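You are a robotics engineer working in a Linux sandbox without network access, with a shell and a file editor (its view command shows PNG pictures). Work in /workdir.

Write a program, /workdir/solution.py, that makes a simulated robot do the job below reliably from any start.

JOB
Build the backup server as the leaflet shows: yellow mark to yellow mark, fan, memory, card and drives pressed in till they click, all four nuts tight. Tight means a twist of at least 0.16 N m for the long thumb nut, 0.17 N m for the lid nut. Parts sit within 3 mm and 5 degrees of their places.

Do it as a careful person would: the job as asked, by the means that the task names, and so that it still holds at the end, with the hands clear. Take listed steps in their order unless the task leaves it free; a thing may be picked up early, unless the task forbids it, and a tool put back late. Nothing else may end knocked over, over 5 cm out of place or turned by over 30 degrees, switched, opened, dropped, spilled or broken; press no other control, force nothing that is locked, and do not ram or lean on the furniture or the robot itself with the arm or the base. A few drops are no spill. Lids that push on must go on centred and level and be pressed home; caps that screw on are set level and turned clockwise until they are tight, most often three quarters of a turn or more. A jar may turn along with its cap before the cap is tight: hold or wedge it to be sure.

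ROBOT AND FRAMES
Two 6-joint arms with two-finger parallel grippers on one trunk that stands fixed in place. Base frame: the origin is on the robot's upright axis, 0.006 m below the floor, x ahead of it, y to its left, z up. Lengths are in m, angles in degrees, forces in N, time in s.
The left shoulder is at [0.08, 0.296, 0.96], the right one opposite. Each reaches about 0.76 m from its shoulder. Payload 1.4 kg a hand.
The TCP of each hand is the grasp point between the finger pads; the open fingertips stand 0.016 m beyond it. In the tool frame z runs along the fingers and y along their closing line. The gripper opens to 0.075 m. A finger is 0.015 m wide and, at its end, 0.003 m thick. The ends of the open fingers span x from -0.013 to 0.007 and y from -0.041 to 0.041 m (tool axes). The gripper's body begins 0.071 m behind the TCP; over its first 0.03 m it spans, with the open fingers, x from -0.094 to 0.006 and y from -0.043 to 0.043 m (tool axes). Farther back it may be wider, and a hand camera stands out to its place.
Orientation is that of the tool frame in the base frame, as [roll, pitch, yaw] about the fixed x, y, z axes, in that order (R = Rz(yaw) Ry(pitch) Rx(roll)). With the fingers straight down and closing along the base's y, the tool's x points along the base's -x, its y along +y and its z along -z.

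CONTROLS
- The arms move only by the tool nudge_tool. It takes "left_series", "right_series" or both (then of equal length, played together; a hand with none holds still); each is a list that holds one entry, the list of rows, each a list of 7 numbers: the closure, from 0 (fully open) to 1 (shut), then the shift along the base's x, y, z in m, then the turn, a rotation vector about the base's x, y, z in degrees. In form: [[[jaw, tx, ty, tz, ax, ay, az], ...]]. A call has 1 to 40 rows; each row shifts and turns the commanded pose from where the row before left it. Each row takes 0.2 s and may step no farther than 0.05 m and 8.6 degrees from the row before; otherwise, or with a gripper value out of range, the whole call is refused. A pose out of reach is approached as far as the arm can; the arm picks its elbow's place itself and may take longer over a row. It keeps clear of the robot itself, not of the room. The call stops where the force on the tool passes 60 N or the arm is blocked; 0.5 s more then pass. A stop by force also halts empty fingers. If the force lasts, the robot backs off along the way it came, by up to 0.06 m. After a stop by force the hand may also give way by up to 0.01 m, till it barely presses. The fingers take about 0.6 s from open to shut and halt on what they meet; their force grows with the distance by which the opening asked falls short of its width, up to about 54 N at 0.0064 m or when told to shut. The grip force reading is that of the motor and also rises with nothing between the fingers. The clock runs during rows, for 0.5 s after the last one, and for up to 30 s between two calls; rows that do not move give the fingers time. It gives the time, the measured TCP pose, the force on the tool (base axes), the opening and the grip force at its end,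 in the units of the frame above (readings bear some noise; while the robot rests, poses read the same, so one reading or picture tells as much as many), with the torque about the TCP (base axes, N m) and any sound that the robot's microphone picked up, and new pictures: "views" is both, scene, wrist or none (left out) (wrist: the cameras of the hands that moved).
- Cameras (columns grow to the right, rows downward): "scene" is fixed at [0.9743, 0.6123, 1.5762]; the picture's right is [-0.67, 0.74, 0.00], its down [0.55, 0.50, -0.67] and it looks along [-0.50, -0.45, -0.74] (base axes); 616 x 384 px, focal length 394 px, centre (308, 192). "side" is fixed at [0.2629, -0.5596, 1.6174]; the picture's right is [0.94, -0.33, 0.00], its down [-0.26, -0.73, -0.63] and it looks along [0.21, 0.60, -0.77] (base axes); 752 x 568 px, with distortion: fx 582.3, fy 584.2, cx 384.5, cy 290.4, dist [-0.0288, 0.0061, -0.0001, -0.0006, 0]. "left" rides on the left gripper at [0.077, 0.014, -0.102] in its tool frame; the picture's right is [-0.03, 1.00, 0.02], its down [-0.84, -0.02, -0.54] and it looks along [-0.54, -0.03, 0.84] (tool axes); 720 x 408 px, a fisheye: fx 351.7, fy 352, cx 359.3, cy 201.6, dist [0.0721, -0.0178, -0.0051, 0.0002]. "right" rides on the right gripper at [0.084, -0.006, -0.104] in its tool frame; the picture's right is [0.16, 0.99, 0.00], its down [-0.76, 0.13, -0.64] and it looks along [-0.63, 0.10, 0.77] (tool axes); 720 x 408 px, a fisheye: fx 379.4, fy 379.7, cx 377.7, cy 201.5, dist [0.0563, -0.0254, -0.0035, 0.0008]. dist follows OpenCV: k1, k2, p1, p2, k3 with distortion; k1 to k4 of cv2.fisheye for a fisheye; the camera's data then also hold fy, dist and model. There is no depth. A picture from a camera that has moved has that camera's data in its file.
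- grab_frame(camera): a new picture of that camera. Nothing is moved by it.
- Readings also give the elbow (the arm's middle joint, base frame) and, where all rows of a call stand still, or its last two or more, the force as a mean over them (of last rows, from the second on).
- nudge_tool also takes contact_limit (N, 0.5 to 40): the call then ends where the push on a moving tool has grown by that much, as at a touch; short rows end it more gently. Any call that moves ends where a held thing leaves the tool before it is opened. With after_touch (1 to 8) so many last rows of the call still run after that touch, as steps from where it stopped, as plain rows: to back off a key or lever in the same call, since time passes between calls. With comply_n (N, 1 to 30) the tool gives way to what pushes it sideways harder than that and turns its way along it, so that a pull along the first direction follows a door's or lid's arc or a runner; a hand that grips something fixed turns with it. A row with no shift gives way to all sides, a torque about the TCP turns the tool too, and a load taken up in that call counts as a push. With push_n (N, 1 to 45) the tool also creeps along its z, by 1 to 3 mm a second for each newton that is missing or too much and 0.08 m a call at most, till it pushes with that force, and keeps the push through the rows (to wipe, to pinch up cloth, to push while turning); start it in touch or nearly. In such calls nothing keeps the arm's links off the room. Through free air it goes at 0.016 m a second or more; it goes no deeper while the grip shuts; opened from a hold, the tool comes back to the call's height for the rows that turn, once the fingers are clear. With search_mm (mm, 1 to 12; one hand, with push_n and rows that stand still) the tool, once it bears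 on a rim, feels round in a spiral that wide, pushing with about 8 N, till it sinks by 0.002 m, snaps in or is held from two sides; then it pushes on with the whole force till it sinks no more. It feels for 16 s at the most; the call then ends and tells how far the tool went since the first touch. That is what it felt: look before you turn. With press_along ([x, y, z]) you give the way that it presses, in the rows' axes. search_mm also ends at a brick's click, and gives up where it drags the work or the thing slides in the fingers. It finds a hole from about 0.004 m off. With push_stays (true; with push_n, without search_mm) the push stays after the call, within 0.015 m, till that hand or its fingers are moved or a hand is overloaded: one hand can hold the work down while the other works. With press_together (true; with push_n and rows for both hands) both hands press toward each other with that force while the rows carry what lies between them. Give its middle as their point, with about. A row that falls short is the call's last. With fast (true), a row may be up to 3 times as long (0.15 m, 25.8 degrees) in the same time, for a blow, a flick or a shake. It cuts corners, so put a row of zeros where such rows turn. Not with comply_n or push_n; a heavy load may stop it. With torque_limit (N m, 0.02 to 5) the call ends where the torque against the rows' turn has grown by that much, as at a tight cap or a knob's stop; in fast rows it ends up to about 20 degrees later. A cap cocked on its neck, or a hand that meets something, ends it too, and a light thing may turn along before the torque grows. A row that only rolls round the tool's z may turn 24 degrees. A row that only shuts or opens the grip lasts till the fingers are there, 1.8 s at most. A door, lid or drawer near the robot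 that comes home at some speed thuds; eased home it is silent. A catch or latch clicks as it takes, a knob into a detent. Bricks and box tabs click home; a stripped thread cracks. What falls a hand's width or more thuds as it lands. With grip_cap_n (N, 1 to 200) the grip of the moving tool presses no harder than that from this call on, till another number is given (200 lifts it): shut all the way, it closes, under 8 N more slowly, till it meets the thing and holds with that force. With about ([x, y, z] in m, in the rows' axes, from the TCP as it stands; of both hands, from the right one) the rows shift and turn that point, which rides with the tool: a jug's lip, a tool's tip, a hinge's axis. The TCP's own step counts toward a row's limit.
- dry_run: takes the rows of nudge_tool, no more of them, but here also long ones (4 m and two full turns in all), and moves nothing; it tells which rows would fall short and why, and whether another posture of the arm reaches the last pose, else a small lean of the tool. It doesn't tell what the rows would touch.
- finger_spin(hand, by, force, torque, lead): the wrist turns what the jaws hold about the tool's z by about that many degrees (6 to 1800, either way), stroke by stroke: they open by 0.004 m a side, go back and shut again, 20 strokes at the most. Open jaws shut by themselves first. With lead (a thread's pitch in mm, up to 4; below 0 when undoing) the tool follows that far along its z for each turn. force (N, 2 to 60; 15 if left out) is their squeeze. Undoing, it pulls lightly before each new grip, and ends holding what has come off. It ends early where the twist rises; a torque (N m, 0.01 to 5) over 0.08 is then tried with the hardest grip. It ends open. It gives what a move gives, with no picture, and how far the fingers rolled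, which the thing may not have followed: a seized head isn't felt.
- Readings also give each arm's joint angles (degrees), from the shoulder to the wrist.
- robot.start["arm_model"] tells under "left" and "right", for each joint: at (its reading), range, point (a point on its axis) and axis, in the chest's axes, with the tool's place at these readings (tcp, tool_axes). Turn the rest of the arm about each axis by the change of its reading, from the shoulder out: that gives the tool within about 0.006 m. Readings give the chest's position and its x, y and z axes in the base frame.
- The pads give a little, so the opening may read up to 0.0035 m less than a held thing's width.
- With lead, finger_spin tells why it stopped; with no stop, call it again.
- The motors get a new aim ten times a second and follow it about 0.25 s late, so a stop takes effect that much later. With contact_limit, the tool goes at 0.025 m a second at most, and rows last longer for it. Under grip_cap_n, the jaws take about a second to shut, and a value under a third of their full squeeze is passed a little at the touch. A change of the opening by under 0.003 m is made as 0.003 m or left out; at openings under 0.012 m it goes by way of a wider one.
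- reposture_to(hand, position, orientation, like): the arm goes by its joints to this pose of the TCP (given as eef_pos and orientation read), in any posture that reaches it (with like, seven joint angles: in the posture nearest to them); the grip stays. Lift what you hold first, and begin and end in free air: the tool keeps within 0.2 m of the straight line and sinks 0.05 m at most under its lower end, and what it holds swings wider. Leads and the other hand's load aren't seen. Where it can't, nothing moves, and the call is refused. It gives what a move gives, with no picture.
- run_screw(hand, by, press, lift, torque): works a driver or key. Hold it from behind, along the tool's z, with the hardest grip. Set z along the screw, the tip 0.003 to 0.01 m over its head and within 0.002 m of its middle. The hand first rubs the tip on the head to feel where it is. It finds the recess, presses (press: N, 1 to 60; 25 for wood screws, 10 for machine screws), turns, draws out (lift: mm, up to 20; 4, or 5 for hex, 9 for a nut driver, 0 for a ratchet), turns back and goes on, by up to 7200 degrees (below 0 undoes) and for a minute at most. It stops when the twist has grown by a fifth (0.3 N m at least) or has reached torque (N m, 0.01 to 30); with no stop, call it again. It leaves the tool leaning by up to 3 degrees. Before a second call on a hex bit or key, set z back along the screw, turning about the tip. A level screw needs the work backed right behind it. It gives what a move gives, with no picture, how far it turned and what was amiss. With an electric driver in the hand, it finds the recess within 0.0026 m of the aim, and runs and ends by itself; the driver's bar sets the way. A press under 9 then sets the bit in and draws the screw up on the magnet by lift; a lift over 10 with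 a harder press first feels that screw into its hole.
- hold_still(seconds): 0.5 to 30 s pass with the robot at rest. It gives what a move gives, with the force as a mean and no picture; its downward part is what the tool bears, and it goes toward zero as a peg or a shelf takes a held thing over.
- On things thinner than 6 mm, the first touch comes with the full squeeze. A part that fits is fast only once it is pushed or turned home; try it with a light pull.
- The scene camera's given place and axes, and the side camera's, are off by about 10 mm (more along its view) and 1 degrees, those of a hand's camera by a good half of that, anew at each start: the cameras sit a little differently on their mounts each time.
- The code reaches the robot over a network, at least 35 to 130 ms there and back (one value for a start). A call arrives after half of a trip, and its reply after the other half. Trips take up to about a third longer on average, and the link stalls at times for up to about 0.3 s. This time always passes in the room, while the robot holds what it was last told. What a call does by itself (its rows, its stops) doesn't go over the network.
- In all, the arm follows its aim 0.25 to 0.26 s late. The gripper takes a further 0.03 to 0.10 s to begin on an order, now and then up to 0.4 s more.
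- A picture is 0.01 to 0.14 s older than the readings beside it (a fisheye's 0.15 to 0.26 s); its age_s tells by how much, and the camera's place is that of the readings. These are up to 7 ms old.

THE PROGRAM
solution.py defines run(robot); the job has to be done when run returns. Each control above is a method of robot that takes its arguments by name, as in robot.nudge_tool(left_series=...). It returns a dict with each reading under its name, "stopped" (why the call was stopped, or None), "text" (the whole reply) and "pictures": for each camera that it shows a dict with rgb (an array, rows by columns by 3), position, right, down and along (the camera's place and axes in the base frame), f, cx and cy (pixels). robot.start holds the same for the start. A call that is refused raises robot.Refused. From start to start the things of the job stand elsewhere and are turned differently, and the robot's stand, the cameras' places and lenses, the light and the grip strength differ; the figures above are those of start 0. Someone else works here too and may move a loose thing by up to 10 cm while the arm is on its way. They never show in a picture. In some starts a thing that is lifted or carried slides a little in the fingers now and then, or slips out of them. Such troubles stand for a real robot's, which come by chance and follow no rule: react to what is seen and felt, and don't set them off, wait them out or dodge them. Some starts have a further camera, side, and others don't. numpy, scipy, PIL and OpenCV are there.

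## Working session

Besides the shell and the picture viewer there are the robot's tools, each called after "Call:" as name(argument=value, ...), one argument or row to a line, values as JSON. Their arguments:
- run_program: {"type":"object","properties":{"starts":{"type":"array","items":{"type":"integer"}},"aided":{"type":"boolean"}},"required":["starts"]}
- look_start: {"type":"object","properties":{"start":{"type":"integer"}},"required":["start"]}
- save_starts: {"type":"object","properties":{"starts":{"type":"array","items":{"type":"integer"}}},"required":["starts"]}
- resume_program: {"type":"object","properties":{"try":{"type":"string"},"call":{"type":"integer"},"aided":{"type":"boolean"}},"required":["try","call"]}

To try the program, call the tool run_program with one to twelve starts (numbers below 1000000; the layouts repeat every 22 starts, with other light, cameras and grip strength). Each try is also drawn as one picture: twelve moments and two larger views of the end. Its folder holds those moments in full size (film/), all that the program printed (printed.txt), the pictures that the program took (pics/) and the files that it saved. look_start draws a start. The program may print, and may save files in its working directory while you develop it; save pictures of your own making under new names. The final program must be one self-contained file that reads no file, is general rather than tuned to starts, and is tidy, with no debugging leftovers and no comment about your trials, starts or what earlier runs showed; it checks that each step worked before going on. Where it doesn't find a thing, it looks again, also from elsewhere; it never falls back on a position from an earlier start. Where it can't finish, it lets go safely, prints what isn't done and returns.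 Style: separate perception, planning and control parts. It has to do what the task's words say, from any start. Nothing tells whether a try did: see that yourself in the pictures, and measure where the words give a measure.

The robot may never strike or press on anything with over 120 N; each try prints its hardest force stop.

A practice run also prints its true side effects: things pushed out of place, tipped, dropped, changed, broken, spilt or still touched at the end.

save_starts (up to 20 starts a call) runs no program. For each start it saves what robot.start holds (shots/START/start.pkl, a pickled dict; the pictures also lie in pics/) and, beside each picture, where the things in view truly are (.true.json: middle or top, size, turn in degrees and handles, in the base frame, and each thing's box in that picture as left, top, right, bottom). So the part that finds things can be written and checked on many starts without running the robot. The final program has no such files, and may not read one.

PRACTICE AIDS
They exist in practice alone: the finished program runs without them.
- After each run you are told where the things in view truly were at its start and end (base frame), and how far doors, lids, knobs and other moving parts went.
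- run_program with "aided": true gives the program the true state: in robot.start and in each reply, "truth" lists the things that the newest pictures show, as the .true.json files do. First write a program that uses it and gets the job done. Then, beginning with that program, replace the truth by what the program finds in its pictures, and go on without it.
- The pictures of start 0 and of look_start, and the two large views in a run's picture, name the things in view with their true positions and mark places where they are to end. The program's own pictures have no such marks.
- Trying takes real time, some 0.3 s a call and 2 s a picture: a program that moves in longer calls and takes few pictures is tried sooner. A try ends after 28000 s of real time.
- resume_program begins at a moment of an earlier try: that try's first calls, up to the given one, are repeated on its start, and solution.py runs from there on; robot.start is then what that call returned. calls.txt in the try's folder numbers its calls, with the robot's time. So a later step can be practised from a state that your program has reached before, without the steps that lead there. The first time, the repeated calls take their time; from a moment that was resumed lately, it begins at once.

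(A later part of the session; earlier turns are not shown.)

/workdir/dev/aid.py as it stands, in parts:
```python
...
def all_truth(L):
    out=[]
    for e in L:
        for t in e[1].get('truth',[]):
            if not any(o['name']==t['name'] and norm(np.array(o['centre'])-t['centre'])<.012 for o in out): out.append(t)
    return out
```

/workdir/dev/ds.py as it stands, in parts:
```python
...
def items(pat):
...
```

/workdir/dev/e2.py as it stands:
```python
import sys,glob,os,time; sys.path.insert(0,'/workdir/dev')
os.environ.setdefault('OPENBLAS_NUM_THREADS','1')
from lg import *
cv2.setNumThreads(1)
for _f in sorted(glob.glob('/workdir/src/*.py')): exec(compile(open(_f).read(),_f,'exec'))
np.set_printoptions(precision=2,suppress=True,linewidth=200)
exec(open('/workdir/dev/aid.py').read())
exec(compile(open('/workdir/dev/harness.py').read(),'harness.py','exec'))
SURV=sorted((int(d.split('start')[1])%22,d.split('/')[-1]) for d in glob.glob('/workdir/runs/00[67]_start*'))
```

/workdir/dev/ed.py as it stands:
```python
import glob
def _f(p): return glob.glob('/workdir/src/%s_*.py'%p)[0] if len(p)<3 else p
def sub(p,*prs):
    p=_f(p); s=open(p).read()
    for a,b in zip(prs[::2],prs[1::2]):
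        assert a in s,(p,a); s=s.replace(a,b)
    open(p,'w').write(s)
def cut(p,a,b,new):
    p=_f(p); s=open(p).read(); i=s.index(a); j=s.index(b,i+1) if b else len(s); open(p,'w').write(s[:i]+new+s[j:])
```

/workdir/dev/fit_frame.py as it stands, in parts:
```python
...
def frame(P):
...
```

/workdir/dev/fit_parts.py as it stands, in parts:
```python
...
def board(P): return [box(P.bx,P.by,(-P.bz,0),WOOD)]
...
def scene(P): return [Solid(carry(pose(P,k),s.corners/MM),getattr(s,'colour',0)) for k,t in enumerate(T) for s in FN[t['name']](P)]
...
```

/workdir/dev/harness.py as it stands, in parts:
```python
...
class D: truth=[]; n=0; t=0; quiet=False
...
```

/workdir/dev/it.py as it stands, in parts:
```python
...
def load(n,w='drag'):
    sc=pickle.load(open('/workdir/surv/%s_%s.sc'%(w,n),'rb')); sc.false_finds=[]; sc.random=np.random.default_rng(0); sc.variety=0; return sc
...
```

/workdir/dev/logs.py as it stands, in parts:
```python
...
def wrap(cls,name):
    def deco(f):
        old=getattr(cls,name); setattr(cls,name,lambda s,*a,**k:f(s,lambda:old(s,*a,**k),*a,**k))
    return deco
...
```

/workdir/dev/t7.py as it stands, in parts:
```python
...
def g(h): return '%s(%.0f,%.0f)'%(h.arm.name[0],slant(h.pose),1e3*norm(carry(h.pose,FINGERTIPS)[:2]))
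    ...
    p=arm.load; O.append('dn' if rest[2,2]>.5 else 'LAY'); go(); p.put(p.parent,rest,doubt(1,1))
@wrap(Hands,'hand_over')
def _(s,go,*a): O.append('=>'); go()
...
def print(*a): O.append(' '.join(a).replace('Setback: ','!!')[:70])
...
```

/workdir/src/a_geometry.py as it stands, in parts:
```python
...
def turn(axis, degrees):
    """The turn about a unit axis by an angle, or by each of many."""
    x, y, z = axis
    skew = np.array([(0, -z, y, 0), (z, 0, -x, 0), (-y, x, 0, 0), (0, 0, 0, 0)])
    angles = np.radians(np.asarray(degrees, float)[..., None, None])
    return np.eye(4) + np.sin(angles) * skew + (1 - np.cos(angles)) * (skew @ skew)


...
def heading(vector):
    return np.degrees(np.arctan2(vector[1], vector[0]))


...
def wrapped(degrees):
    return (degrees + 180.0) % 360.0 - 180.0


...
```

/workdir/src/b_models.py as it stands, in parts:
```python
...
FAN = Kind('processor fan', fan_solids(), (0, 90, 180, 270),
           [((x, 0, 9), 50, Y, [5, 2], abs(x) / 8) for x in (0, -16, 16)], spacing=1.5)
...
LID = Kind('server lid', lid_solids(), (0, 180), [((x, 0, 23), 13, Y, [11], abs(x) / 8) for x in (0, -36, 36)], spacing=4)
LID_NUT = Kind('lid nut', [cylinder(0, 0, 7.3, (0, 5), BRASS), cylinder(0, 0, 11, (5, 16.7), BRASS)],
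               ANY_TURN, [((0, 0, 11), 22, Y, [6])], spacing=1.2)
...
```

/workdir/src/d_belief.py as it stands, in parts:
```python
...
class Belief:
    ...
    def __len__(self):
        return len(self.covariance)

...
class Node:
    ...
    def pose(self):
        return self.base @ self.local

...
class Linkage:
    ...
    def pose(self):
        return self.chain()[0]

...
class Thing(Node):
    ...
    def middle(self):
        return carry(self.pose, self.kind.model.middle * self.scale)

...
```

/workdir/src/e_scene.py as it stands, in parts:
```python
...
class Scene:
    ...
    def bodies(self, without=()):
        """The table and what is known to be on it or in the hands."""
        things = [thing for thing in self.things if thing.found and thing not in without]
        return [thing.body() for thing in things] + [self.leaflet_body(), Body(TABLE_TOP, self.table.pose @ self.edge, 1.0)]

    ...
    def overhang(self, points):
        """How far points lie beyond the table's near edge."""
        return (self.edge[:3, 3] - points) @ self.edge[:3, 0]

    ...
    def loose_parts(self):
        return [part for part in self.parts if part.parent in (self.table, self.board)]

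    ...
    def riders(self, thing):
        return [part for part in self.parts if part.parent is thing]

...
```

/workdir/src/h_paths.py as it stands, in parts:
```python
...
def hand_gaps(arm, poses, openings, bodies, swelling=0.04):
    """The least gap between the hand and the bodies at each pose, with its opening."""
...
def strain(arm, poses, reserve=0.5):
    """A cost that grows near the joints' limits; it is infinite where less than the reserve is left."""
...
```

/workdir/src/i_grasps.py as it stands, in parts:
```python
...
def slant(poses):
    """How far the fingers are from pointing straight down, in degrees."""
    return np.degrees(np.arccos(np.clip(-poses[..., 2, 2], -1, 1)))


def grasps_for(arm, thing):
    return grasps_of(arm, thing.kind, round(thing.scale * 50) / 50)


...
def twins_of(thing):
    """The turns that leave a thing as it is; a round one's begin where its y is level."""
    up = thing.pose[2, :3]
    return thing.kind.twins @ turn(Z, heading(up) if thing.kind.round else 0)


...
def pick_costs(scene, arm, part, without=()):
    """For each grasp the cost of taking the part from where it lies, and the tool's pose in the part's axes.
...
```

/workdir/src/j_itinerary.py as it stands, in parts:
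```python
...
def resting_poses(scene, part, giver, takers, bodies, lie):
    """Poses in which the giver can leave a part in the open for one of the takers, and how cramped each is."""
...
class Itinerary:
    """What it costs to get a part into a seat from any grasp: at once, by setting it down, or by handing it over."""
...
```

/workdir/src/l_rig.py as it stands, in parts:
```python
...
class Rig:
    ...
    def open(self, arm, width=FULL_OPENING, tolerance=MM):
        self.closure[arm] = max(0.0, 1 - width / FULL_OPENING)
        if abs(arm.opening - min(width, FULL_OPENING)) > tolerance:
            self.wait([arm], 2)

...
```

View /workdir/v/a.png

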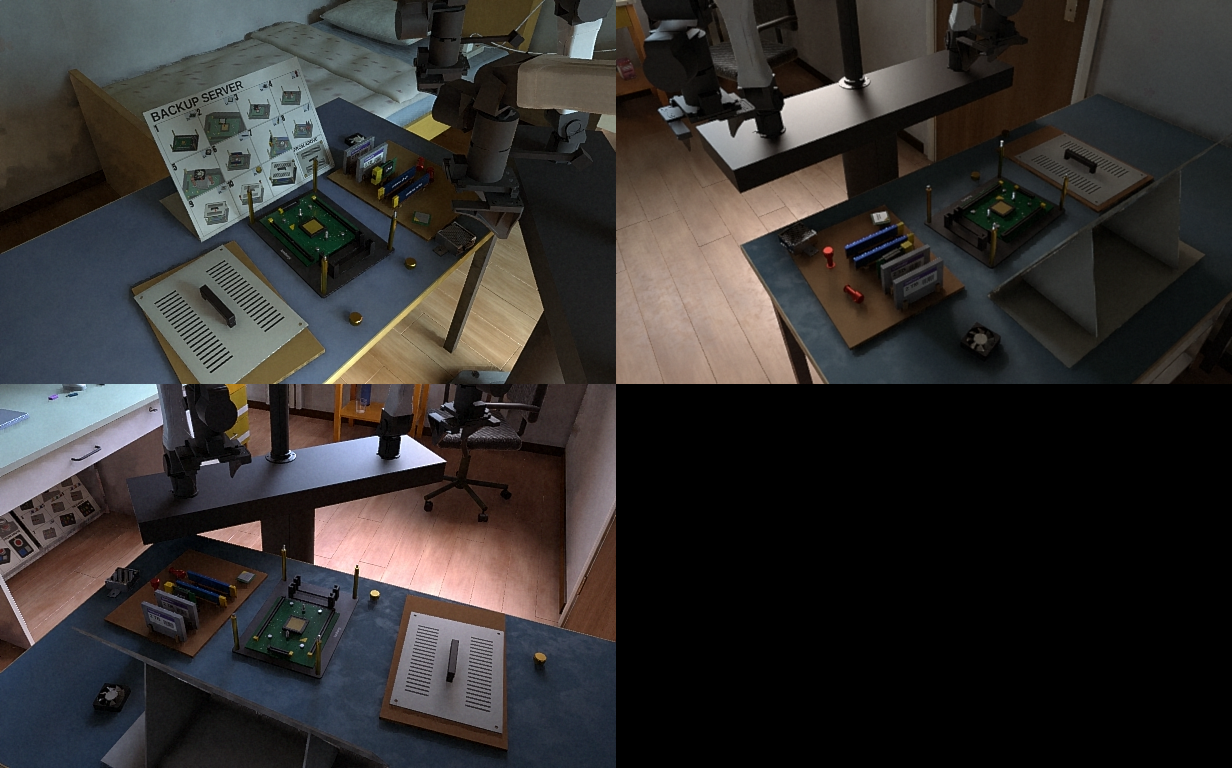

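```bash
cd /workdir/dev; cat > q13.py <<'E'
from e2 import *
sc=pickle.load(open('/workdir/surv/found_a14.sc','rb')); arm=sc.arms[0]
for z in .755,.775,.80:
    o=[]
    for tilt in 20,30,40,50,55,60,65,70,75,80,90:
        rs=np.arange(.4,.9,.002); P=np.tile(turn(Y,180-tilt),(len(rs),1,1)); P[:,:3,3]=np.c_[rs+arm.linkage.root[0],0*rs+arm.linkage.root[1],0*rs+z]
        o.append('%d:%.3f/%.3f'%(tilt,rs[np.isfinite(strain(arm,P,.5))].max(),rs[np.isfinite(strain(arm,P,0))].max()))
    print(z,*o)
print(JOINT_LOW,JOINT_HIGH)
for n,kind in ('a02',LID),('a14',LID),('a13',FAN),('a14',LID_NUT):
    sc=pickle.load(open('/workdir/surv/found_%s.sc'%n,'rb')); sc.variety=0; sc.random=np.random.default_rng(0)
    p=max([p for p in sc.parts if p.kind is kind],key=lambda p:p.middle[0])
    for arm in sc.arms:
        c,poses=pick_costs(sc,arm,p); g=grasps_for(arm,p)
        print(n,kind.name,arm.name,'grasps',len(c),'slants',sorted(set(slant(g.poses).round()))[-3:],'min',c.min(), slant(p.pose@poses[c.argmin()]).round(),'bearing-yaw',wrapped(heading(p.middle-arm.linkage.root)-heading(p.pose[:,0])).round())
E
python q13.py; sed -n '/^def lid_solids/,/^def \|^[A-Z]/p;/^def fan_solids/,/^def \|^[A-Z]/p' ../src/b_models.py; sed -n 1,100p ../src/h_paths.py
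```

```text
0.755 20:0.572/0.574 30:0.612/0.616 40:0.652/0.654 50:0.686/0.690 55:0.702/0.704 60:0.716/0.718 65:0.726/0.730 70:0.736/0.738 75:0.742/0.744 80:0.746/0.748 90:0.746/0.748
0.775 20:0.570/0.572 30:0.612/0.614 40:0.652/0.654 50:0.688/0.690 55:0.702/0.706 60:0.716/0.720 65:0.728/0.732 70:0.738/0.740 75:0.746/0.748 80:0.750/0.754 90:0.752/0.754
0.8 20:0.566/0.568 30:0.608/0.612 40:0.650/0.652 50:0.686/0.688 55:0.702/0.706 60:0.718/0.720 65:0.730/0.732 70:0.740/0.744 75:0.750/0.752 80:0.754/0.758 90:0.758/0.760
[ -69.   -60.     8.   -74.   -88.  -117.5] [ 69.  115.  150.  101.5  88.  117.5]
a02 server lid left grasps 62 slants [np.float64(70.0), np.float64(80.0), np.float64(90.0)] min 9.050965718514142 43.0 bearing-yaw -153.0
a02 server lid right grasps 66 slants [np.float64(70.0), np.float64(80.0), np.float64(90.0)] min inf 50.0 bearing-yaw -107.0
a14 server lid left grasps 66 slants [np.float64(70.0), np.float64(80.0), np.float64(90.0)] min 12.086168872930742 50.0 bearing-yaw -159.0
a14 server lid right grasps 68 slants [np.float64(70.0), np.float64(80.0), np.float64(90.0)] min inf 60.0 bearing-yaw -111.0
a13 processor fan left grasps 432 slants [np.float64(160.0), np.float64(170.0), np.float64(180.0)] min inf 179.0 bearing-yaw -52.0
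a13 processor fan right grasps 432 slants [np.float64(160.0), np.float64(170.0), np.float64(180.0)] min inf 179.0 bearing-yaw -9.0
a14 lid nut left grasps 36 slants [np.float64(160.0), np.float64(170.0), np.float64(180.0)] min inf 179.0 bearing-yaw -5.0
a14 lid nut right grasps 36 slants [np.float64(160.0), np.float64(170.0), np.float64(180.0)] min inf 179.0 bearing-yaw 36.0
def fan_solids():
    solids = [box(24.9, 24.9, (0, 9), BLACK), cylinder(0, 0, 10.2, (14.7, 14.8), WHITE),
              cylinder(0, 0, 10.2, (9, 14.7), WHITE, plain=True)]
    for a in SIDES:
        solids += [box(24.9, (a * 23.3, a * 24.9), (9, 14.7), BLACK), box((a * 23.3, a * 24.9), 23.3, (9, 14.7), BLACK)]
    return solids


def lid_solids():
def lid_solids():
    solids = [box(130, 98, (0.9, 4), WHITE), box(45.3, 6.5, (17.8, 30), BLACK)]
    for a in SIDES:
        solids.append(box((a * 34.5, a * 45.3), 5.6, (4, 17.8), BLACK))
        solids += [box((x - 1.75, x + 1.75), (a * 33.2, a * 76.8), (4, 4.1), BLACK, plain=abs(x) < 90) for x in range(-90, 91, 10)]
    return solids


def parts_board_solids():


# =============================================================================
# Planning: room for the hands, and ways between poses
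# =============================================================================

class Setback(Exception):
    """A step has not worked, or can't be done as things stand."""


class Lost(Setback):
    """The server is not where it was believed to be."""

    def __init__(self):
        super().__init__('the server frame has to be found anew')


NEAR = 0.025
TRUNK = box((-200, 125), 240, (0, 1050), ROOM)
LEFT_WALL = box((-200, 900), (680, 800), (0, 1500), ROOM)
OFF_LIMITS = Body(Model([TRUNK, LEFT_WALL], spacing=500), np.eye(4), 1.0)


@lru_cache(maxsize=None)
def hand_spheres(arm, opening, swelling=0.04):
    """Spheres (x, y, z, radius) that fill the hand at an opening in mm, swollen away from the fingertips."""
    edges = hand_model(arm.side, opening).points / MM
    tips = edges[:, 2] > -8
    rows = [(*point, 0) for point in np.vstack([thinned(edges[tips], 5), thinned(edges[~tips], 12)])]
    filling = ((-5, 3, -5, 3), (-6, 5, -20, 5), (-22, 3, -20, 3), (-5, 9, -36, 8), (-22, 6, -36, 5),
               (-37, 7, -38, 6), (-4, 13, -54, 11), (-20, 13, -56, 9), (-3, 12, -71, 12), (-42, 12, -56, 10),
               (-38, 4, -21, 4), (-52, 7, -38, 7), (-64, 9, -50, 9), (-77, 12, -63, 11))
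    rows += [(x, a * (y + opening / 2), z, radius) for (x, y, z, radius), a in pairs(filling, SIDES)]
    rows += [(x, y, -82, 12) for x, y in pairs(np.linspace(-85, -2, 6), np.linspace(-34, 34, 5))]
    rows += [(-44, 0, z, radius) for z, radius in ((-120, 48), (-165, 42), (-200, 42))]
    lens = carry(arm.camera.local, [(a * 0.012, 0, -0.014) for a in SIDES]) / MM
    rows += [(*point, 22) for point in lens] + [(x, 0, -120, 20) for x in (20, 50)]
    rows = np.array(rows) * MM
    rows[:, 3] += swelling * np.minimum(FINGER_REACH - rows[:, 2], 0.1)
    return rows


def placed(spheres, poses):
    """The spheres carried to each of the poses."""
    result = np.empty((len(poses),) + spheres.shape, np.float32)
    result[..., :3], result[..., 3] = carry(poses, spheres[:, :3]), spheres[:, 3]
    return result


def skin_spheres(thing, pose=np.eye(4)):
    return np.pad(carry(pose, thing.kind.model.skin * thing.scale), ((0, 0), (0, 1)))


def arm_spheres(arm, angles, opening, loaded=True):
    """Spheres that fill the forearm and the hand with its load, for each row of angles."""
    poses, joints = arm.linkage.truly(angles)
    elbow, wrist, flange = joints[2:5, 0]
    links = np.stack([*np.linspace(elbow, wrist, 6), (wrist + flange) / 2, flange - 0.07 * joints[4, 1]], 1)
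    spheres = [hand_spheres(arm, round(opening / MM))] + ([skin_spheres(arm.load, arm.load.local)] if arm.load and loaded else [])
    return np.hstack([placed(np.vstack(spheres), poses), np.insert(links, 3, [0.045] * 6 + [0.058, 0.042], axis=2)])


def taken_by(arm):
    return arm_spheres(arm, arm.linkage.angles[None], arm.opening)[0]


def gaps(spheres, bodies):
    """For each row of spheres its least gap to the bodies, up to NEAR."""
    flat = spheres.reshape(-1, 4)
    result = np.full(len(flat), NEAR)
    bottoms = flat[:, 2] - flat[:, 3]
    for model, pose, scale in bodies:
        corners = carry(pose, model.corners * scale)
        low, high = corners.min(0) - NEAR, corners.max(0) + NEAR
        near = np.flatnonzero(bottoms < high[2])
        x, y, _, radii = flat[near].T
        near = near[(x + radii > low[0]) & (x - radii < high[0]) & (y + radii > low[1]) & (y - radii < high[1])]
        if len(near):
            radii = flat[near, 3]
            apart = model.distance(carry(inverse(pose), flat[near, :3]) / scale, (NEAR + radii.max()) / scale)
            result[near] = np.minimum(result[near], apart * scale - radii)
    return result.reshape(spheres.shape[:2]).min(1)


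def sphere_gaps(rows, others):
    """For each row of spheres its least gap to those of the other arm, up to NEAR; thick parts count as thicker."""
    def close_to(spheres, group):
        low, high = (group[:, :3] - group[:, 3:]).min(0), (group[:, :3] + group[:, 3:]).max(0)
        return spheres[(np.maximum(low - spheres[:, :3], spheres[:, :3] - high) < spheres[:, 3:] + NEAR).all(1)]

    result, others = np.full(len(rows), NEAR), others * (1, 1, 1, 1.35)
    for index, row in enumerate(rows * (1, 1, 1, 1.35)):
        mine, theirs = close_to(row, others)[:, None], close_to(others, row)
        result[index] = (norm(mine[..., :3] - theirs[:, :3]) - mine[..., 3] - theirs[:, 3]).min(initial=NEAR)
    return result


def hand_gaps(arm, poses, openings, bodies, swelling=0.04):
    """The least gap between the hand and the bodies at each pose, with its opening."""
    openings = np.broadcast_to(np.round(np.minimum(openings, FULL_OPENING) / MM).astype(int), len(poses))
```

```bash
cd /workdir/dev; cat > tmp.py <<'E'
from ed import *
sub('/workdir/dev/t7.py',"@wrap(Hands,'hand_over')","""@wrap(Job,'pick_for')
def _(s,go,seat):
    b=pickle.dumps(s.scene)
    try: go()
    except Setback:
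        f='/workdir/surv/fail_%s_%d.sc'%(D.f[-6:-3],SEATS.index(seat))
        if not s.scene.variety: open(f,'wb').write(b)
        raise
@wrap(Hands,'hand_over')""")
E
PYTHONPATH=. python tmp.py; python t7.py a13 a14 a02 >/dev/null 2>&1; ls ../surv/fail*; cat > q14.py <<'E'
from e2 import *
for n in 'a02_10','a14_10':
    sc=pickle.load(open('/workdir/surv/fail_%s.sc'%n,'rb')); p=sc.lid; it=Itinerary(sc,p,SEATS[10]); arm=sc.arms[0]
    print(n,'frame',sc.frame.pose[:2,3],heading(sc.frame.pose[:,0]),'least',{a.name:it.direct[a].min() for a in sc.arms})
    c,poses=pick_costs(sc,arm,p); ok=np.isfinite(c); print(' picks',c[ok],slant(poses[ok]),'direct',it.direct[arm][ok])
    for a in sc.arms: print(' direct slants',a.name,sorted(set(slant(it.grasps[a].poses[np.isfinite(it.direct[a])]).round().tolist())))
    takers={t:g._replace(costs=it.direct[t]+DETOUR) for t,g in it.grasps.items()}
    r,cc=resting_poses(sc,p,arm,takers,sc.bodies(without=[p]),np.eye(4)); print(' rests',r[::24,:2,3].tolist().__len__(),r[::24,:2,3].round(2).tolist(),cc.reshape(-1,24).min(1))
sc=pickle.load(open('/workdir/surv/fail_a13_4.sc','rb')); p=sc.parts[4]; arm=sc.arms[1]
c,poses=pick_costs(sc,arm,p,sc.riders(sc.board)); print('fan w/o riders',c.min(),'board',sc.board.pose[:2,3],heading(sc.board.pose[:,0]))
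c,poses=pick_costs(sc,arm,p,sc.riders(sc.board)+[sc.board]); print('fan w/o board',c.min(),slant(poses[c.argmin()]))
print([(q.kind.name[:5],q.middle[:2].round(2).tolist()) for q in sc.loose_parts()], PARTS_BOARD.model.corners.max(0))
E
python q14.py
```

```text
../surv/fail_a02_10.sc
../surv/fail_a13_4.sc
../surv/fail_a14_1.sc
../surv/fail_a14_10.sc
../surv/fail_a14_12.sc
a02_10 frame [ 0.47 -0.01] -126.56345526272922 least {'left': np.float64(inf), 'right': np.float64(1.2622580239215881)}
 picks [9.05 9.05] [42.58 42.58] direct [inf inf]
 direct slants left []
 direct slants right [10.0, 20.0, 30.0, 40.0, 50.0, 60.0, 70.0, 80.0]
 rests 10 [[0.59, -0.14], [0.63, -0.1], [0.66, -0.06], [0.58, -0.17], [0.93, -0.66], [0.93, -0.63], [0.93, -0.59], [0.93, -0.7], [0.89, -0.63], [0.57, -0.57]] [174.16 173.59 173.42 315.94   7.1   29.82 881.83   0.   881.82   1.76]
a14_10 frame [ 0.45 -0.1 ] -133.9481847576653 least {'left': np.float64(inf), 'right': np.float64(0.3148312503379556)}
 picks [12.09 12.09] [50.47 50.47] direct [inf inf]
 direct slants left []
 direct slants right [0.0, 10.0, 20.0, 30.0, 40.0, 50.0, 60.0, 70.0, 80.0]
 rests 10 [[0.65, 0.08], [0.63, 0.12], [0.9, -0.06], [0.9, -0.03], [0.92, -0.7], [0.92, -0.12], [0.87, -0.08], [0.77, 0.03], [0.77, 0.07], [0.48, -0.62]] [ 11.11  38.28  37.22  22.96 881.83 328.17 172.93   0.     0.06  26.67]
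fan w/o riders inf board [ 0.48 -0.3 ] -94.30671044627064
fan w/o board inf 180.0
[('proce', [0.74, -0.25]), ('memor', [0.48, -0.27]), ('memor', [0.44, -0.26]), ('netwo', [0.53, -0.28]), ('backu', [0.57, -0.27]), ('backu', [0.61, -0.28]), ('serve', [0.52, 0.3]), ('lid n', [0.36, 0.34]), ('lid n', [0.29, 0.28])] [0.12 0.15 0.03]
```

```bash
cd /workdir/dev; cat > q14.py <<'E'
from e2 import *
sc=pickle.load(open('/workdir/surv/fail_a13_4.sc','rb')); p=sc.parts[4]; arm=sc.arms[1]
g=grasps_for(arm,p); T=(p.pose@twins_of(p)[:,None]@g.poses).reshape(-1,4,4)
ok=np.isfinite(strain(arm,T))&(slant(T)<62); print(ok.sum(),slant(T[ok]).round(),p.pose[2,3]-sc.table.pose[2,3])
B=sc.bodies(without=[p]); names=[t.kind.name for t in sc.things if t.found and t is not p]+['leaflet','table']
for n,b in zip(names,B):
    x=hand_gaps(arm,T[ok],.073,[b])*1e3
    if x.min()<5: print(n,x.round())
print(strain(arm,T[ok]).round(1))
E
python q14.py; sed -n '/^def hand_model/,/^def \|^class /p' ../src/b_models.py; grep -n "FINGER_REACH\b.*=\|^PADS\|^BLADE_C\|^FINGERTIPS" ../src/*.py
```

```text
20 [59. 59. 49. 49. 59. 59. 49. 49. 59. 59. 49. 49. 59. 59. 59. 59. 49. 49. 59. 59.] 0.003024225943120573
parts board [-23. -24. -21. -20. -23. -25. -23. -21. -22. -24. -21. -20. -23. -24. -22. -24. -23. -21. -23. -25.]
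backup drive [  8.   5.   4.   2.  -5.  -8. -11. -13.  22.  19.   4.   2.   8.   5.  22.  19. -11. -13.  -5.  -8.]
backup drive [-25. -28. -27. -29. -26. -29. -23. -21. -11. -13. -27. -29. -25. -28. -11. -13. -23. -21. -26. -29.]
leaflet [ -6.  -3. -11. -11.   1.   2.  -5.  -3. -12. -11. -11. -11.  -6.  -3. -12. -11.  -5.  -3.   1.   2.]
table [-32. -30.  -6.  -4. -31. -30.  -6.  -4. -32. -30.  -6.  -4. -32. -30. -32. -30.  -6.  -4. -31. -30.]
[0.1 0.  1.5 1.2 0.  0.  0.3 0.2 0.3 0.2 1.5 1.2 0.1 0.  0.3 0.2 0.3 0.2 0.  0. ]
def hand_model(side, opening):
    """The gripper in the tool's axes, at an opening in mm; the fingers alone show edges."""
    blade = [(5.9, -0.15, 16), (-4.7, -0.15, 16), (5.9, 2.75, 16), (-18.5, 0.35, 3.7),
             (-66.7, 2.8, -55.5), (7.7, 2.8, -55), (7.7, 14.1, -55)]
    rib = [(7.4, 1.7, -15.1), (7.4, 7.75, -15.1), (7.7, 23.5, -53.8), (7.8, 23.5, -61.7),
           (7.8, 3.6, -61.7), (-28.7, 3.6, -61.9), (-28.7, 23.5, -61.9)]
    solids = [Solid([(x, a * (y + opening / 2), z) for x, y, z in corners], FINGER)
              for corners, a in pairs((blade, rib), SIDES)]
    rack = (side * (opening / 2 - 35), side * (opening / 2 + 23))
    return Model(solids + [box((-14, 8), rack, (-80, -62), FINGER, plain=True),
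                           box((-94, 7), 43, (-101, -70), FINGER, plain=True),
                           box((-79, -9), 35, (-270, -101), FINGER, plain=True)])
../src/b_models.py:154:FINGER_REACH = 16 * MM
../src/b_models.py:155:PADS, FINGERTIPS = 0.008 * Z, FINGER_REACH * Z
../src/b_models.py:156:BLADE_CORNERS = np.array([(5.9, 0, 16), (-4.7, 0, 16), (-18.5, 0, 3.7)]) * MM
```

```bash
cd /workdir/dev; cat ac.py | cut -c1-220; cat ac.out | cut -c1-200 | head -40; sed -n '/^def ground/,/^def \|^class /p' ../src/f_charts.py; grep -n "^CHART\|^CELL" ../src/f_charts.py
```

```text
from e2 import *
exec(open('logs.py').read().split('D.o=[]')[0])
D.tr=[]
@wrap(Survey,'follow')
def _(s,go,thing,pose,lw,most):
    r=go(); D.tr.append((thing,most,r,thing.pose,thing.middle)); return r
@wrap(ColourChart,'guesses')
def _(s,go,thing,*a):
    r=go(); D.g.setdefault(thing,r); D.chart=s; return r
@wrap(TopView,'matches')
def _(s,go,*a): D.top=s; return go()
def err(sc,th,pose,mid,T,ref):
    G=true_poses([t for t in T if t['name']=='server frame'][0],FRAME,1)[0]@inverse(sc.frame.pose); pose=G@pose; mid=carry(G,mid)
    c=[t for t in T if t['name'].endswith(th.kind.name)]; t=min(c,key=lambda t:norm(mid-t['centre'])); d=norm((mid-t['centre'])[:2])*1e3
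    R=[x for x in ref.things if x.kind is th.kind and x.found and norm(x.middle-t['centre'])<.025]
    return d,th.kind.apart(pose,R[0].pose if R and t['tilt']>3 else turn(Z,t['yaw']))
def one(f):
    L,ref=pickle.load(open(f,'rb')); T=all_truth([(0,r) for r in L]); t0=time.process_time(); D.tr=[]; D.g={}
    sc=Scene(L[0]); S=Survey(sc,L); S.find_frame(); S.find_workplace(); t1=time.process_time()
    if os.environ.get('W')!='1': S.find_parts()
    o='%s cpu %.0f+%.0f'%(f[-7:-4],t1-t0,time.process_time()-t1); st={}
    for th in sc.things:
        if not any(t[0] is th for t in D.tr) and th not in D.g: continue
        D.g.setdefault(th,[(0,th.pose)])
        d,a=err(sc,th,th.pose,th.middle,T,ref) if th.found else (999,0)
        if d>12+8*(th is sc.lid_board) or a>9:
            o+='\n   %s %.0fmm %.0f° | '%(th.kind.name,d,a)+' '.join('%.2f:%.0f/%.0f'%(r,*err(sc,th,p,m,T,ref)) for t,n,r,p,m in D.tr if t is th)[:50]+' | g '+' '.join('%.2f:%.0f/%.0f'%(r,*err(sc,th,p,carry(p,th.kind.mod
        else: st.setdefault(th.kind.name,[]).append((d,a,max(r for t,n,r,_,_ in D.tr if t is th),D.g[th][0][0],sum(t[0] is th for t in D.tr)))
    pickle.dump(sc,open('/workdir/surv/found_%s.sc'%f[-7:-4],'wb'))
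    im=(100+100*D.top.relief@inverse(TONE_AXES).T).clip(0,255).astype(np.uint8); px=lambda P:((P[:,1::-1]-CHART[0,0,1::-1])/CELL).astype(np.int32)
    im[abs(sc.overhang(CHART))<.002]=255,0,0
    for b in sc.bodies()[:-1]: cv2.polylines(im,[cv2.convexHull(px(carry(b.pose,b.model.corners*b.scale)))],True,(255,255,0))
    return o,st,im[::-1,::-1].copy()
if __name__=='__main__':
    from multiprocessing import Pool
    fs=sorted(f for a in sys.argv[1:] for f in glob.glob('/workdir/surv/%s.pkl'%a)); ST={}; ims=[]
    with Pool(2) as p:
        for o,st,im in p.imap(one,fs):
            print(o,end='\n' if '\n' in o else '; ',flush=True); ims.append(im)
            for k,v in st.items(): ST.setdefault(k,[]).extend(v)
    print()
    for k,v in ST.items(): v=np.array(v); print('%-15s'%k,len(v),'d %.1f a %.1f/%.1f fit %.2f/%.2f col %.2f/%.2f n %.1f'%(v[:,0].mean(),v[:,1].mean(),v[:,1].max(),v[:,2].mean(),v[:,2].min(),v[:,3].mean(),v[:,3].min(),v[:
    mont(ims,4,labels=[f[-7:-4] for f in fs],g=1)
a06 cpu 8+24; a07 cpu 11+18; a09 cpu 9+17; a10 cpu 9+25; a11 cpu 10+35; a12 cpu 9+25
   lid nut 344mm 1° | 0.00:5/87 0.00:9/157 0.47:3/64 0.51:2/92 0.61:5/2  | g 0.46:5/87 0.46:9/157 0.45:4/68
a14 cpu 10+29
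   heat sink 999mm 0° | 0.20:204/53 0.05:200/83 0.29:204/7 0.15:200/23 0.2 | g 0.42:204/53 0.38:200/83 0.37:204/7
a15 cpu 11+20; a16 cpu 11+16; a17 cpu 10+23
   long thumb nut 2mm 85° | 0.93:1/85 0.96:2/85 | g 0.53:5/97 0.52:4/140 0.50:7/40
   long thumb nut 5mm 145° | 0.90:4/145 0.93:5/145 | g 0.52:4/140 0.50:7/40 0.47:14/27
   processor fan 18mm 6° | 0.61:17/25 0.59:15/7 0.36:14/29 0.47:25/20 0.37:39 | g 0.31:19/33 0.29:19/9 0.28:14/29
a18 cpu 9+29
   long thumb nut 3mm 11° | 0.47:7/172 0.77:4/11 0.49:14/172 0.35:14/98 0.58:9 | g 0.66:4/167 0.64:4/13 0.63:10/159
a19 cpu 9+31; a20 cpu 9+30
   long thumb nut 4mm 139° | 0.62:4/139 0.36:7/23 0.65:6/140 0.35:19/97 0.29:11 | g 0.67:7/142 0.58:7/23 0.54:13/170
a21 cpu 10+22
   lid nut 13mm 1° | 0.77:2/0 0.52:5/89 0.58:3/89 0.70:1/88 0.94:15/1 0 | g 0.53:1/0 0.51:1/180 0.47:4/90

server frame    14 d 0.0 a 0.0/0.0 fit 0.83/0.79 col 0.00/0.00 n 2.0
parts board     14 d 1.8 a 0.3/0.8 fit 0.84/0.75 col 0.00/0.00 n 2.4
lid board       14 d 7.4 a 0.4/1.1 fit 0.95/0.81 col 0.00/0.00 n 2.1
processor       14 d 1.9 a 1.2/1.9 fit 0.99/0.97 col 0.37/0.30 n 2.1
heat sink       13 d 2.8 a 1.2/2.5 fit 0.89/0.84 col 0.43/0.35 n 7.3
long thumb nut  24 d 3.1 a 1.3/5.3 fit 0.93/0.65 col 0.63/0.51 n 4.7
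processor fan   13 d 3.5 a 1.3/3.1 fit 0.82/0.74 col 0.46/0.31 n 9.9
memory module   28 d 1.7 a 2.4/7.4 fit 0.91/0.81 col 0.28/0.18 n 8.2
network card    14 d 2.1 a 1.3/2.2 fit 0.78/0.63 col 0.28/0.23 n 28.4
backup drive    28 d 2.0 a 0.8/2.3 fit 0.85/0.68 col 0.33/0.18 n 11.8
server lid      14 d 1.8 a 0.4/0.9 fit 0.99/0.97 col 0.00/0.00 n 2.0
lid nut         26 d 2.3 a 0.8/1.5 fit 0.90/0.78 col 0.61/0.46 n 4.3
7:CELL = 0.004
8:CHART = np.stack(np.meshgrid(np.arange(0.1, 0.93, CELL), np.arange(-0.7, 0.7, CELL), 0, indexing='ij'), -1)[:, :, 0]
```

```bash
cd /workdir/dev; sed -n '/^class ColourChart/,$p' ../src/f_charts.py; grep -n -A12 "^def ground" ../src/*.py | cut -d- -f3- | cut -c1-170; python ac.py a14 a12 a21 2>&1 | head -8 | cut -c1-200; python - <<'E'
from e2 import *
L,ref=pickle.load(open('/workdir/surv/a14.pkl','rb')); T=all_truth([(0,r) for r in L]); print(len(L),[ (t['centre'],t['yaw'],t['tilt']) for t in T if 'sink' in t['name']])
sc=pickle.load(open('/workdir/surv/found_a14.sc','rb')); print([sc.overhang(np.array(t['centre'])) for t in T if 'sink' in t['name']])
print([(i,any('sink' in t['name'] for t in r.get('truth',[]))) for i,r in enumerate(L)])
E
```

```text
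class ColourChart:
    """For each place above the table, how much of each colour shows there that the known things don't explain."""

    def __init__(self, survey, allowed):
        self.scene = scene = survey.scene
        levels = 31 if scene.lid.parent is scene.frame else 20
        total = np.zeros((levels, allowed.sum(), len(TONES)), np.uint16)
        count = np.ones(total.shape[:2] + (1,), np.uint16)
        for sight in survey.sights():
            depth, colours = sight.view.drawn(sight.as_seen(scene.bodies()) + sight.hands, sight.view.grid(COARSE))
            evidence, depth = unexplained(tones_of(sight.view) - sight.arm.grey, colours), cv2.erode(depth, None)
            for level in range(levels):
                seen = carry(inverse(sight.arm.camera.pose) @ scene.table.pose @ shift(z=level * CELL), CHART[allowed])
                pixels = sight.view.project(seen)
                cells = np.flatnonzero(sight.view.inside(pixels))
                columns, rows = (pixels[cells] / COARSE).astype(int).T
                free = norm(seen[cells]) < depth[rows, columns] + 0.02
                total[level, cells[free]] += evidence[rows[free], columns[free]]
                count[level, cells[free]] += 1
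        self.volume = np.zeros((levels,) + allowed.shape + (len(TONES),), np.uint8)
        self.volume[:, allowed] = total // count
        clutter = blurred(self.volume[0].max(-1), 9) / blurred(255.0 * allowed + 1, 9)
        remoteness = np.min([norm((CHART - thing.middle)[..., :2]) for thing in scene.things[:3] if thing.found], 0)
        self.odds = allowed * np.clip(1.4 - 2 * clutter[..., 0], 0.02, 1) * np.clip(2.1 - 5 * remoteness, 0.15, 1)

    def likely_cells(self, kind):
        """The cells round the places where a kind's colours gather in a patch of its size, a few places at a time."""
        colours, counts = np.unique(colour_spots(kind)[2], return_counts=True)
        size = 0.35 * kind.model.radius / CELL
        evidence = self.volume[..., colours].max(0)
        patches = blurred(evidence, size) - 0.7 * blurred(evidence, 3 * size)
        strength = np.exp(np.average(np.log(np.maximum(patches, 1)), -1, np.sqrt(counts))) * self.odds
        while True:
            cells = np.zeros(strength.shape, bool)
            for _ in range(4):
                apart = norm(CHART - CHART[np.unravel_index(strength.argmax(), strength.shape)])
                cells |= apart < CELL * (size + 2)
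                strength *= apart > CELL * (1.5 * size + 3)
            yield np.argwhere(cells * self.odds)

    def guesses(self, thing, cells, most):
        """The poses, unlike each other and best first, at which a thing's colours show, each with how well."""
        kind, scene, rows = thing.kind, self.scene, []
        spots, directions, colours = colour_spots(kind)
        places = CHART[tuple(cells.T)] + scene.table.pose[:3, 3]
        floors = ground(scene.bodies(without=set(scene.parts) - {scene.lid}), places) - places[:, 2]
        decks = ground([part.body() for part in scene.landmarks()[1:]], places) - places[:, 2]
        floors = np.maximum(np.clip(floors, 0, 0.02), np.minimum(decks, CLOSING[-1].place[2] * MM * scene.scale))
        for way in kind.ways_to_lie:
            heights = floors - carry(way, kind.model.corners - kind.model.middle)[:, 2].min() * thing.scale
            total, weight = 0.0, 0.0
            for colour in np.unique(colours):
                own = carry(way, spots[(colours == colour) & (directions @ way[2, :3] > 0.5)]) * thing.scale
                if len(own) >= 15:
                    x, y, z = np.rint(np.c_[cells, heights / CELL].T[..., None] + own[:60].T[:, None] / CELL).astype(int)
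                    shown = self.volume.ravel()[np.ravel_multi_index((z, x, y, colour), self.volume.shape, 'clip')].mean(1)
                    total, weight = total + len(own) ** 0.4 * np.log(shown / 255 + 0.03), weight + len(own) ** 0.4
            scores = np.exp(total / weight) * np.sqrt(self.odds[tuple(cells.T)]) * (1 if way[2, 2] > 0.9 else 0.85)
            rows += [(scores[k], shift(*places[k] + heights[k] * Z) @ way) for k in np.argsort(-scores)[:60]]
        chosen = []
        for score, pose in sorted(rows, key=lambda row: -row[0]):
            alike = [other for _, other in chosen if other[2, :3] @ pose[2, :3] > 0.9]
            near = [other for other in alike if norm((pose - other)[:2, 3]) < 0.3 * kind.model.radius + 3 * CELL]
            if len(alike) < (most if pose[2, 2] > 0.9 else most // 2) and all(kind.apart(pose, other) > 25 for other in near):
                chosen.append((score, pose))
        return [(score, pose @ shift(*-kind.model.middle * thing.scale)) for score, pose in chosen]

    def explain(self, thing):
        """Wipes out what a thing that has been found accounts for."""
        near = norm((CHART - thing.middle)[..., :2]) < thing.kind.model.radius + 0.01
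        for level, layer in enumerate(self.volume):
            points = carry(inverse(thing.pose) @ self.scene.table.pose, CHART[near] + level * CELL * Z) / thing.scale
            layer[near] *= thing.kind.model.distance(points, 0.01)[:, None] > 0.007
../src/c_view.py:88:def ground(bodies, points):
    """The height of the bodies' topmost surface over or under each point."""
    eye = np.array([0.5, 0, 20])
    rays = unit(points.reshape(-1, 3) - eye)
    depth = cast([body._replace(pose=shift(*-eye) @ body.pose) for body in bodies], rays)[0]
    return np.maximum(eye[2] + depth * rays[:, 2], 0).reshape(points.shape[:-1])


def outline(view, body, others, most, offsets, margin=4, creases=False):
    """Points on the body's visible edges, and the colours that belong at these pixel offsets across them."""
    model, pose, scale = body
    eye = -pose[:3, 3] @ pose[:3, :3] / scale
    facing = np.einsum('nfk,nk->nf', model.normals, eye - model.points) > 0
a12 cpu 9+22
   lid nut 344mm 1° | 0.00:5/87 0.00:9/157 0.47:3/64 0.51:2/92 0.61:5/2  | g 0.46:5/87 0.46:9/157 0.45:4/68
a14 cpu 9+27
   heat sink 999mm 0° | 0.20:204/53 0.05:200/83 0.29:204/7 0.15:200/23 0.2 | g 0.42:204/53 0.38:200/83 0.37:204/7
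a21 cpu 9+21
   lid nut 13mm 1° | 0.77:2/0 0.52:5/89 0.58:3/89 0.70:1/88 0.94:15/1 0 | g 0.53:1/0 0.51:1/180 0.47:4/90

server frame    3 d 0.0 a 0.0/0.0 fit 0.83/0.82 col 0.00/0.00 n 2.0
7 [([0.226, -0.497, 0.756], 142.0, 0)]
[np.float64(-0.23864669273226524)]
[(0, True), (1, True), (2, True), (3, True), (4, True), (5, True), (6, True)]
```

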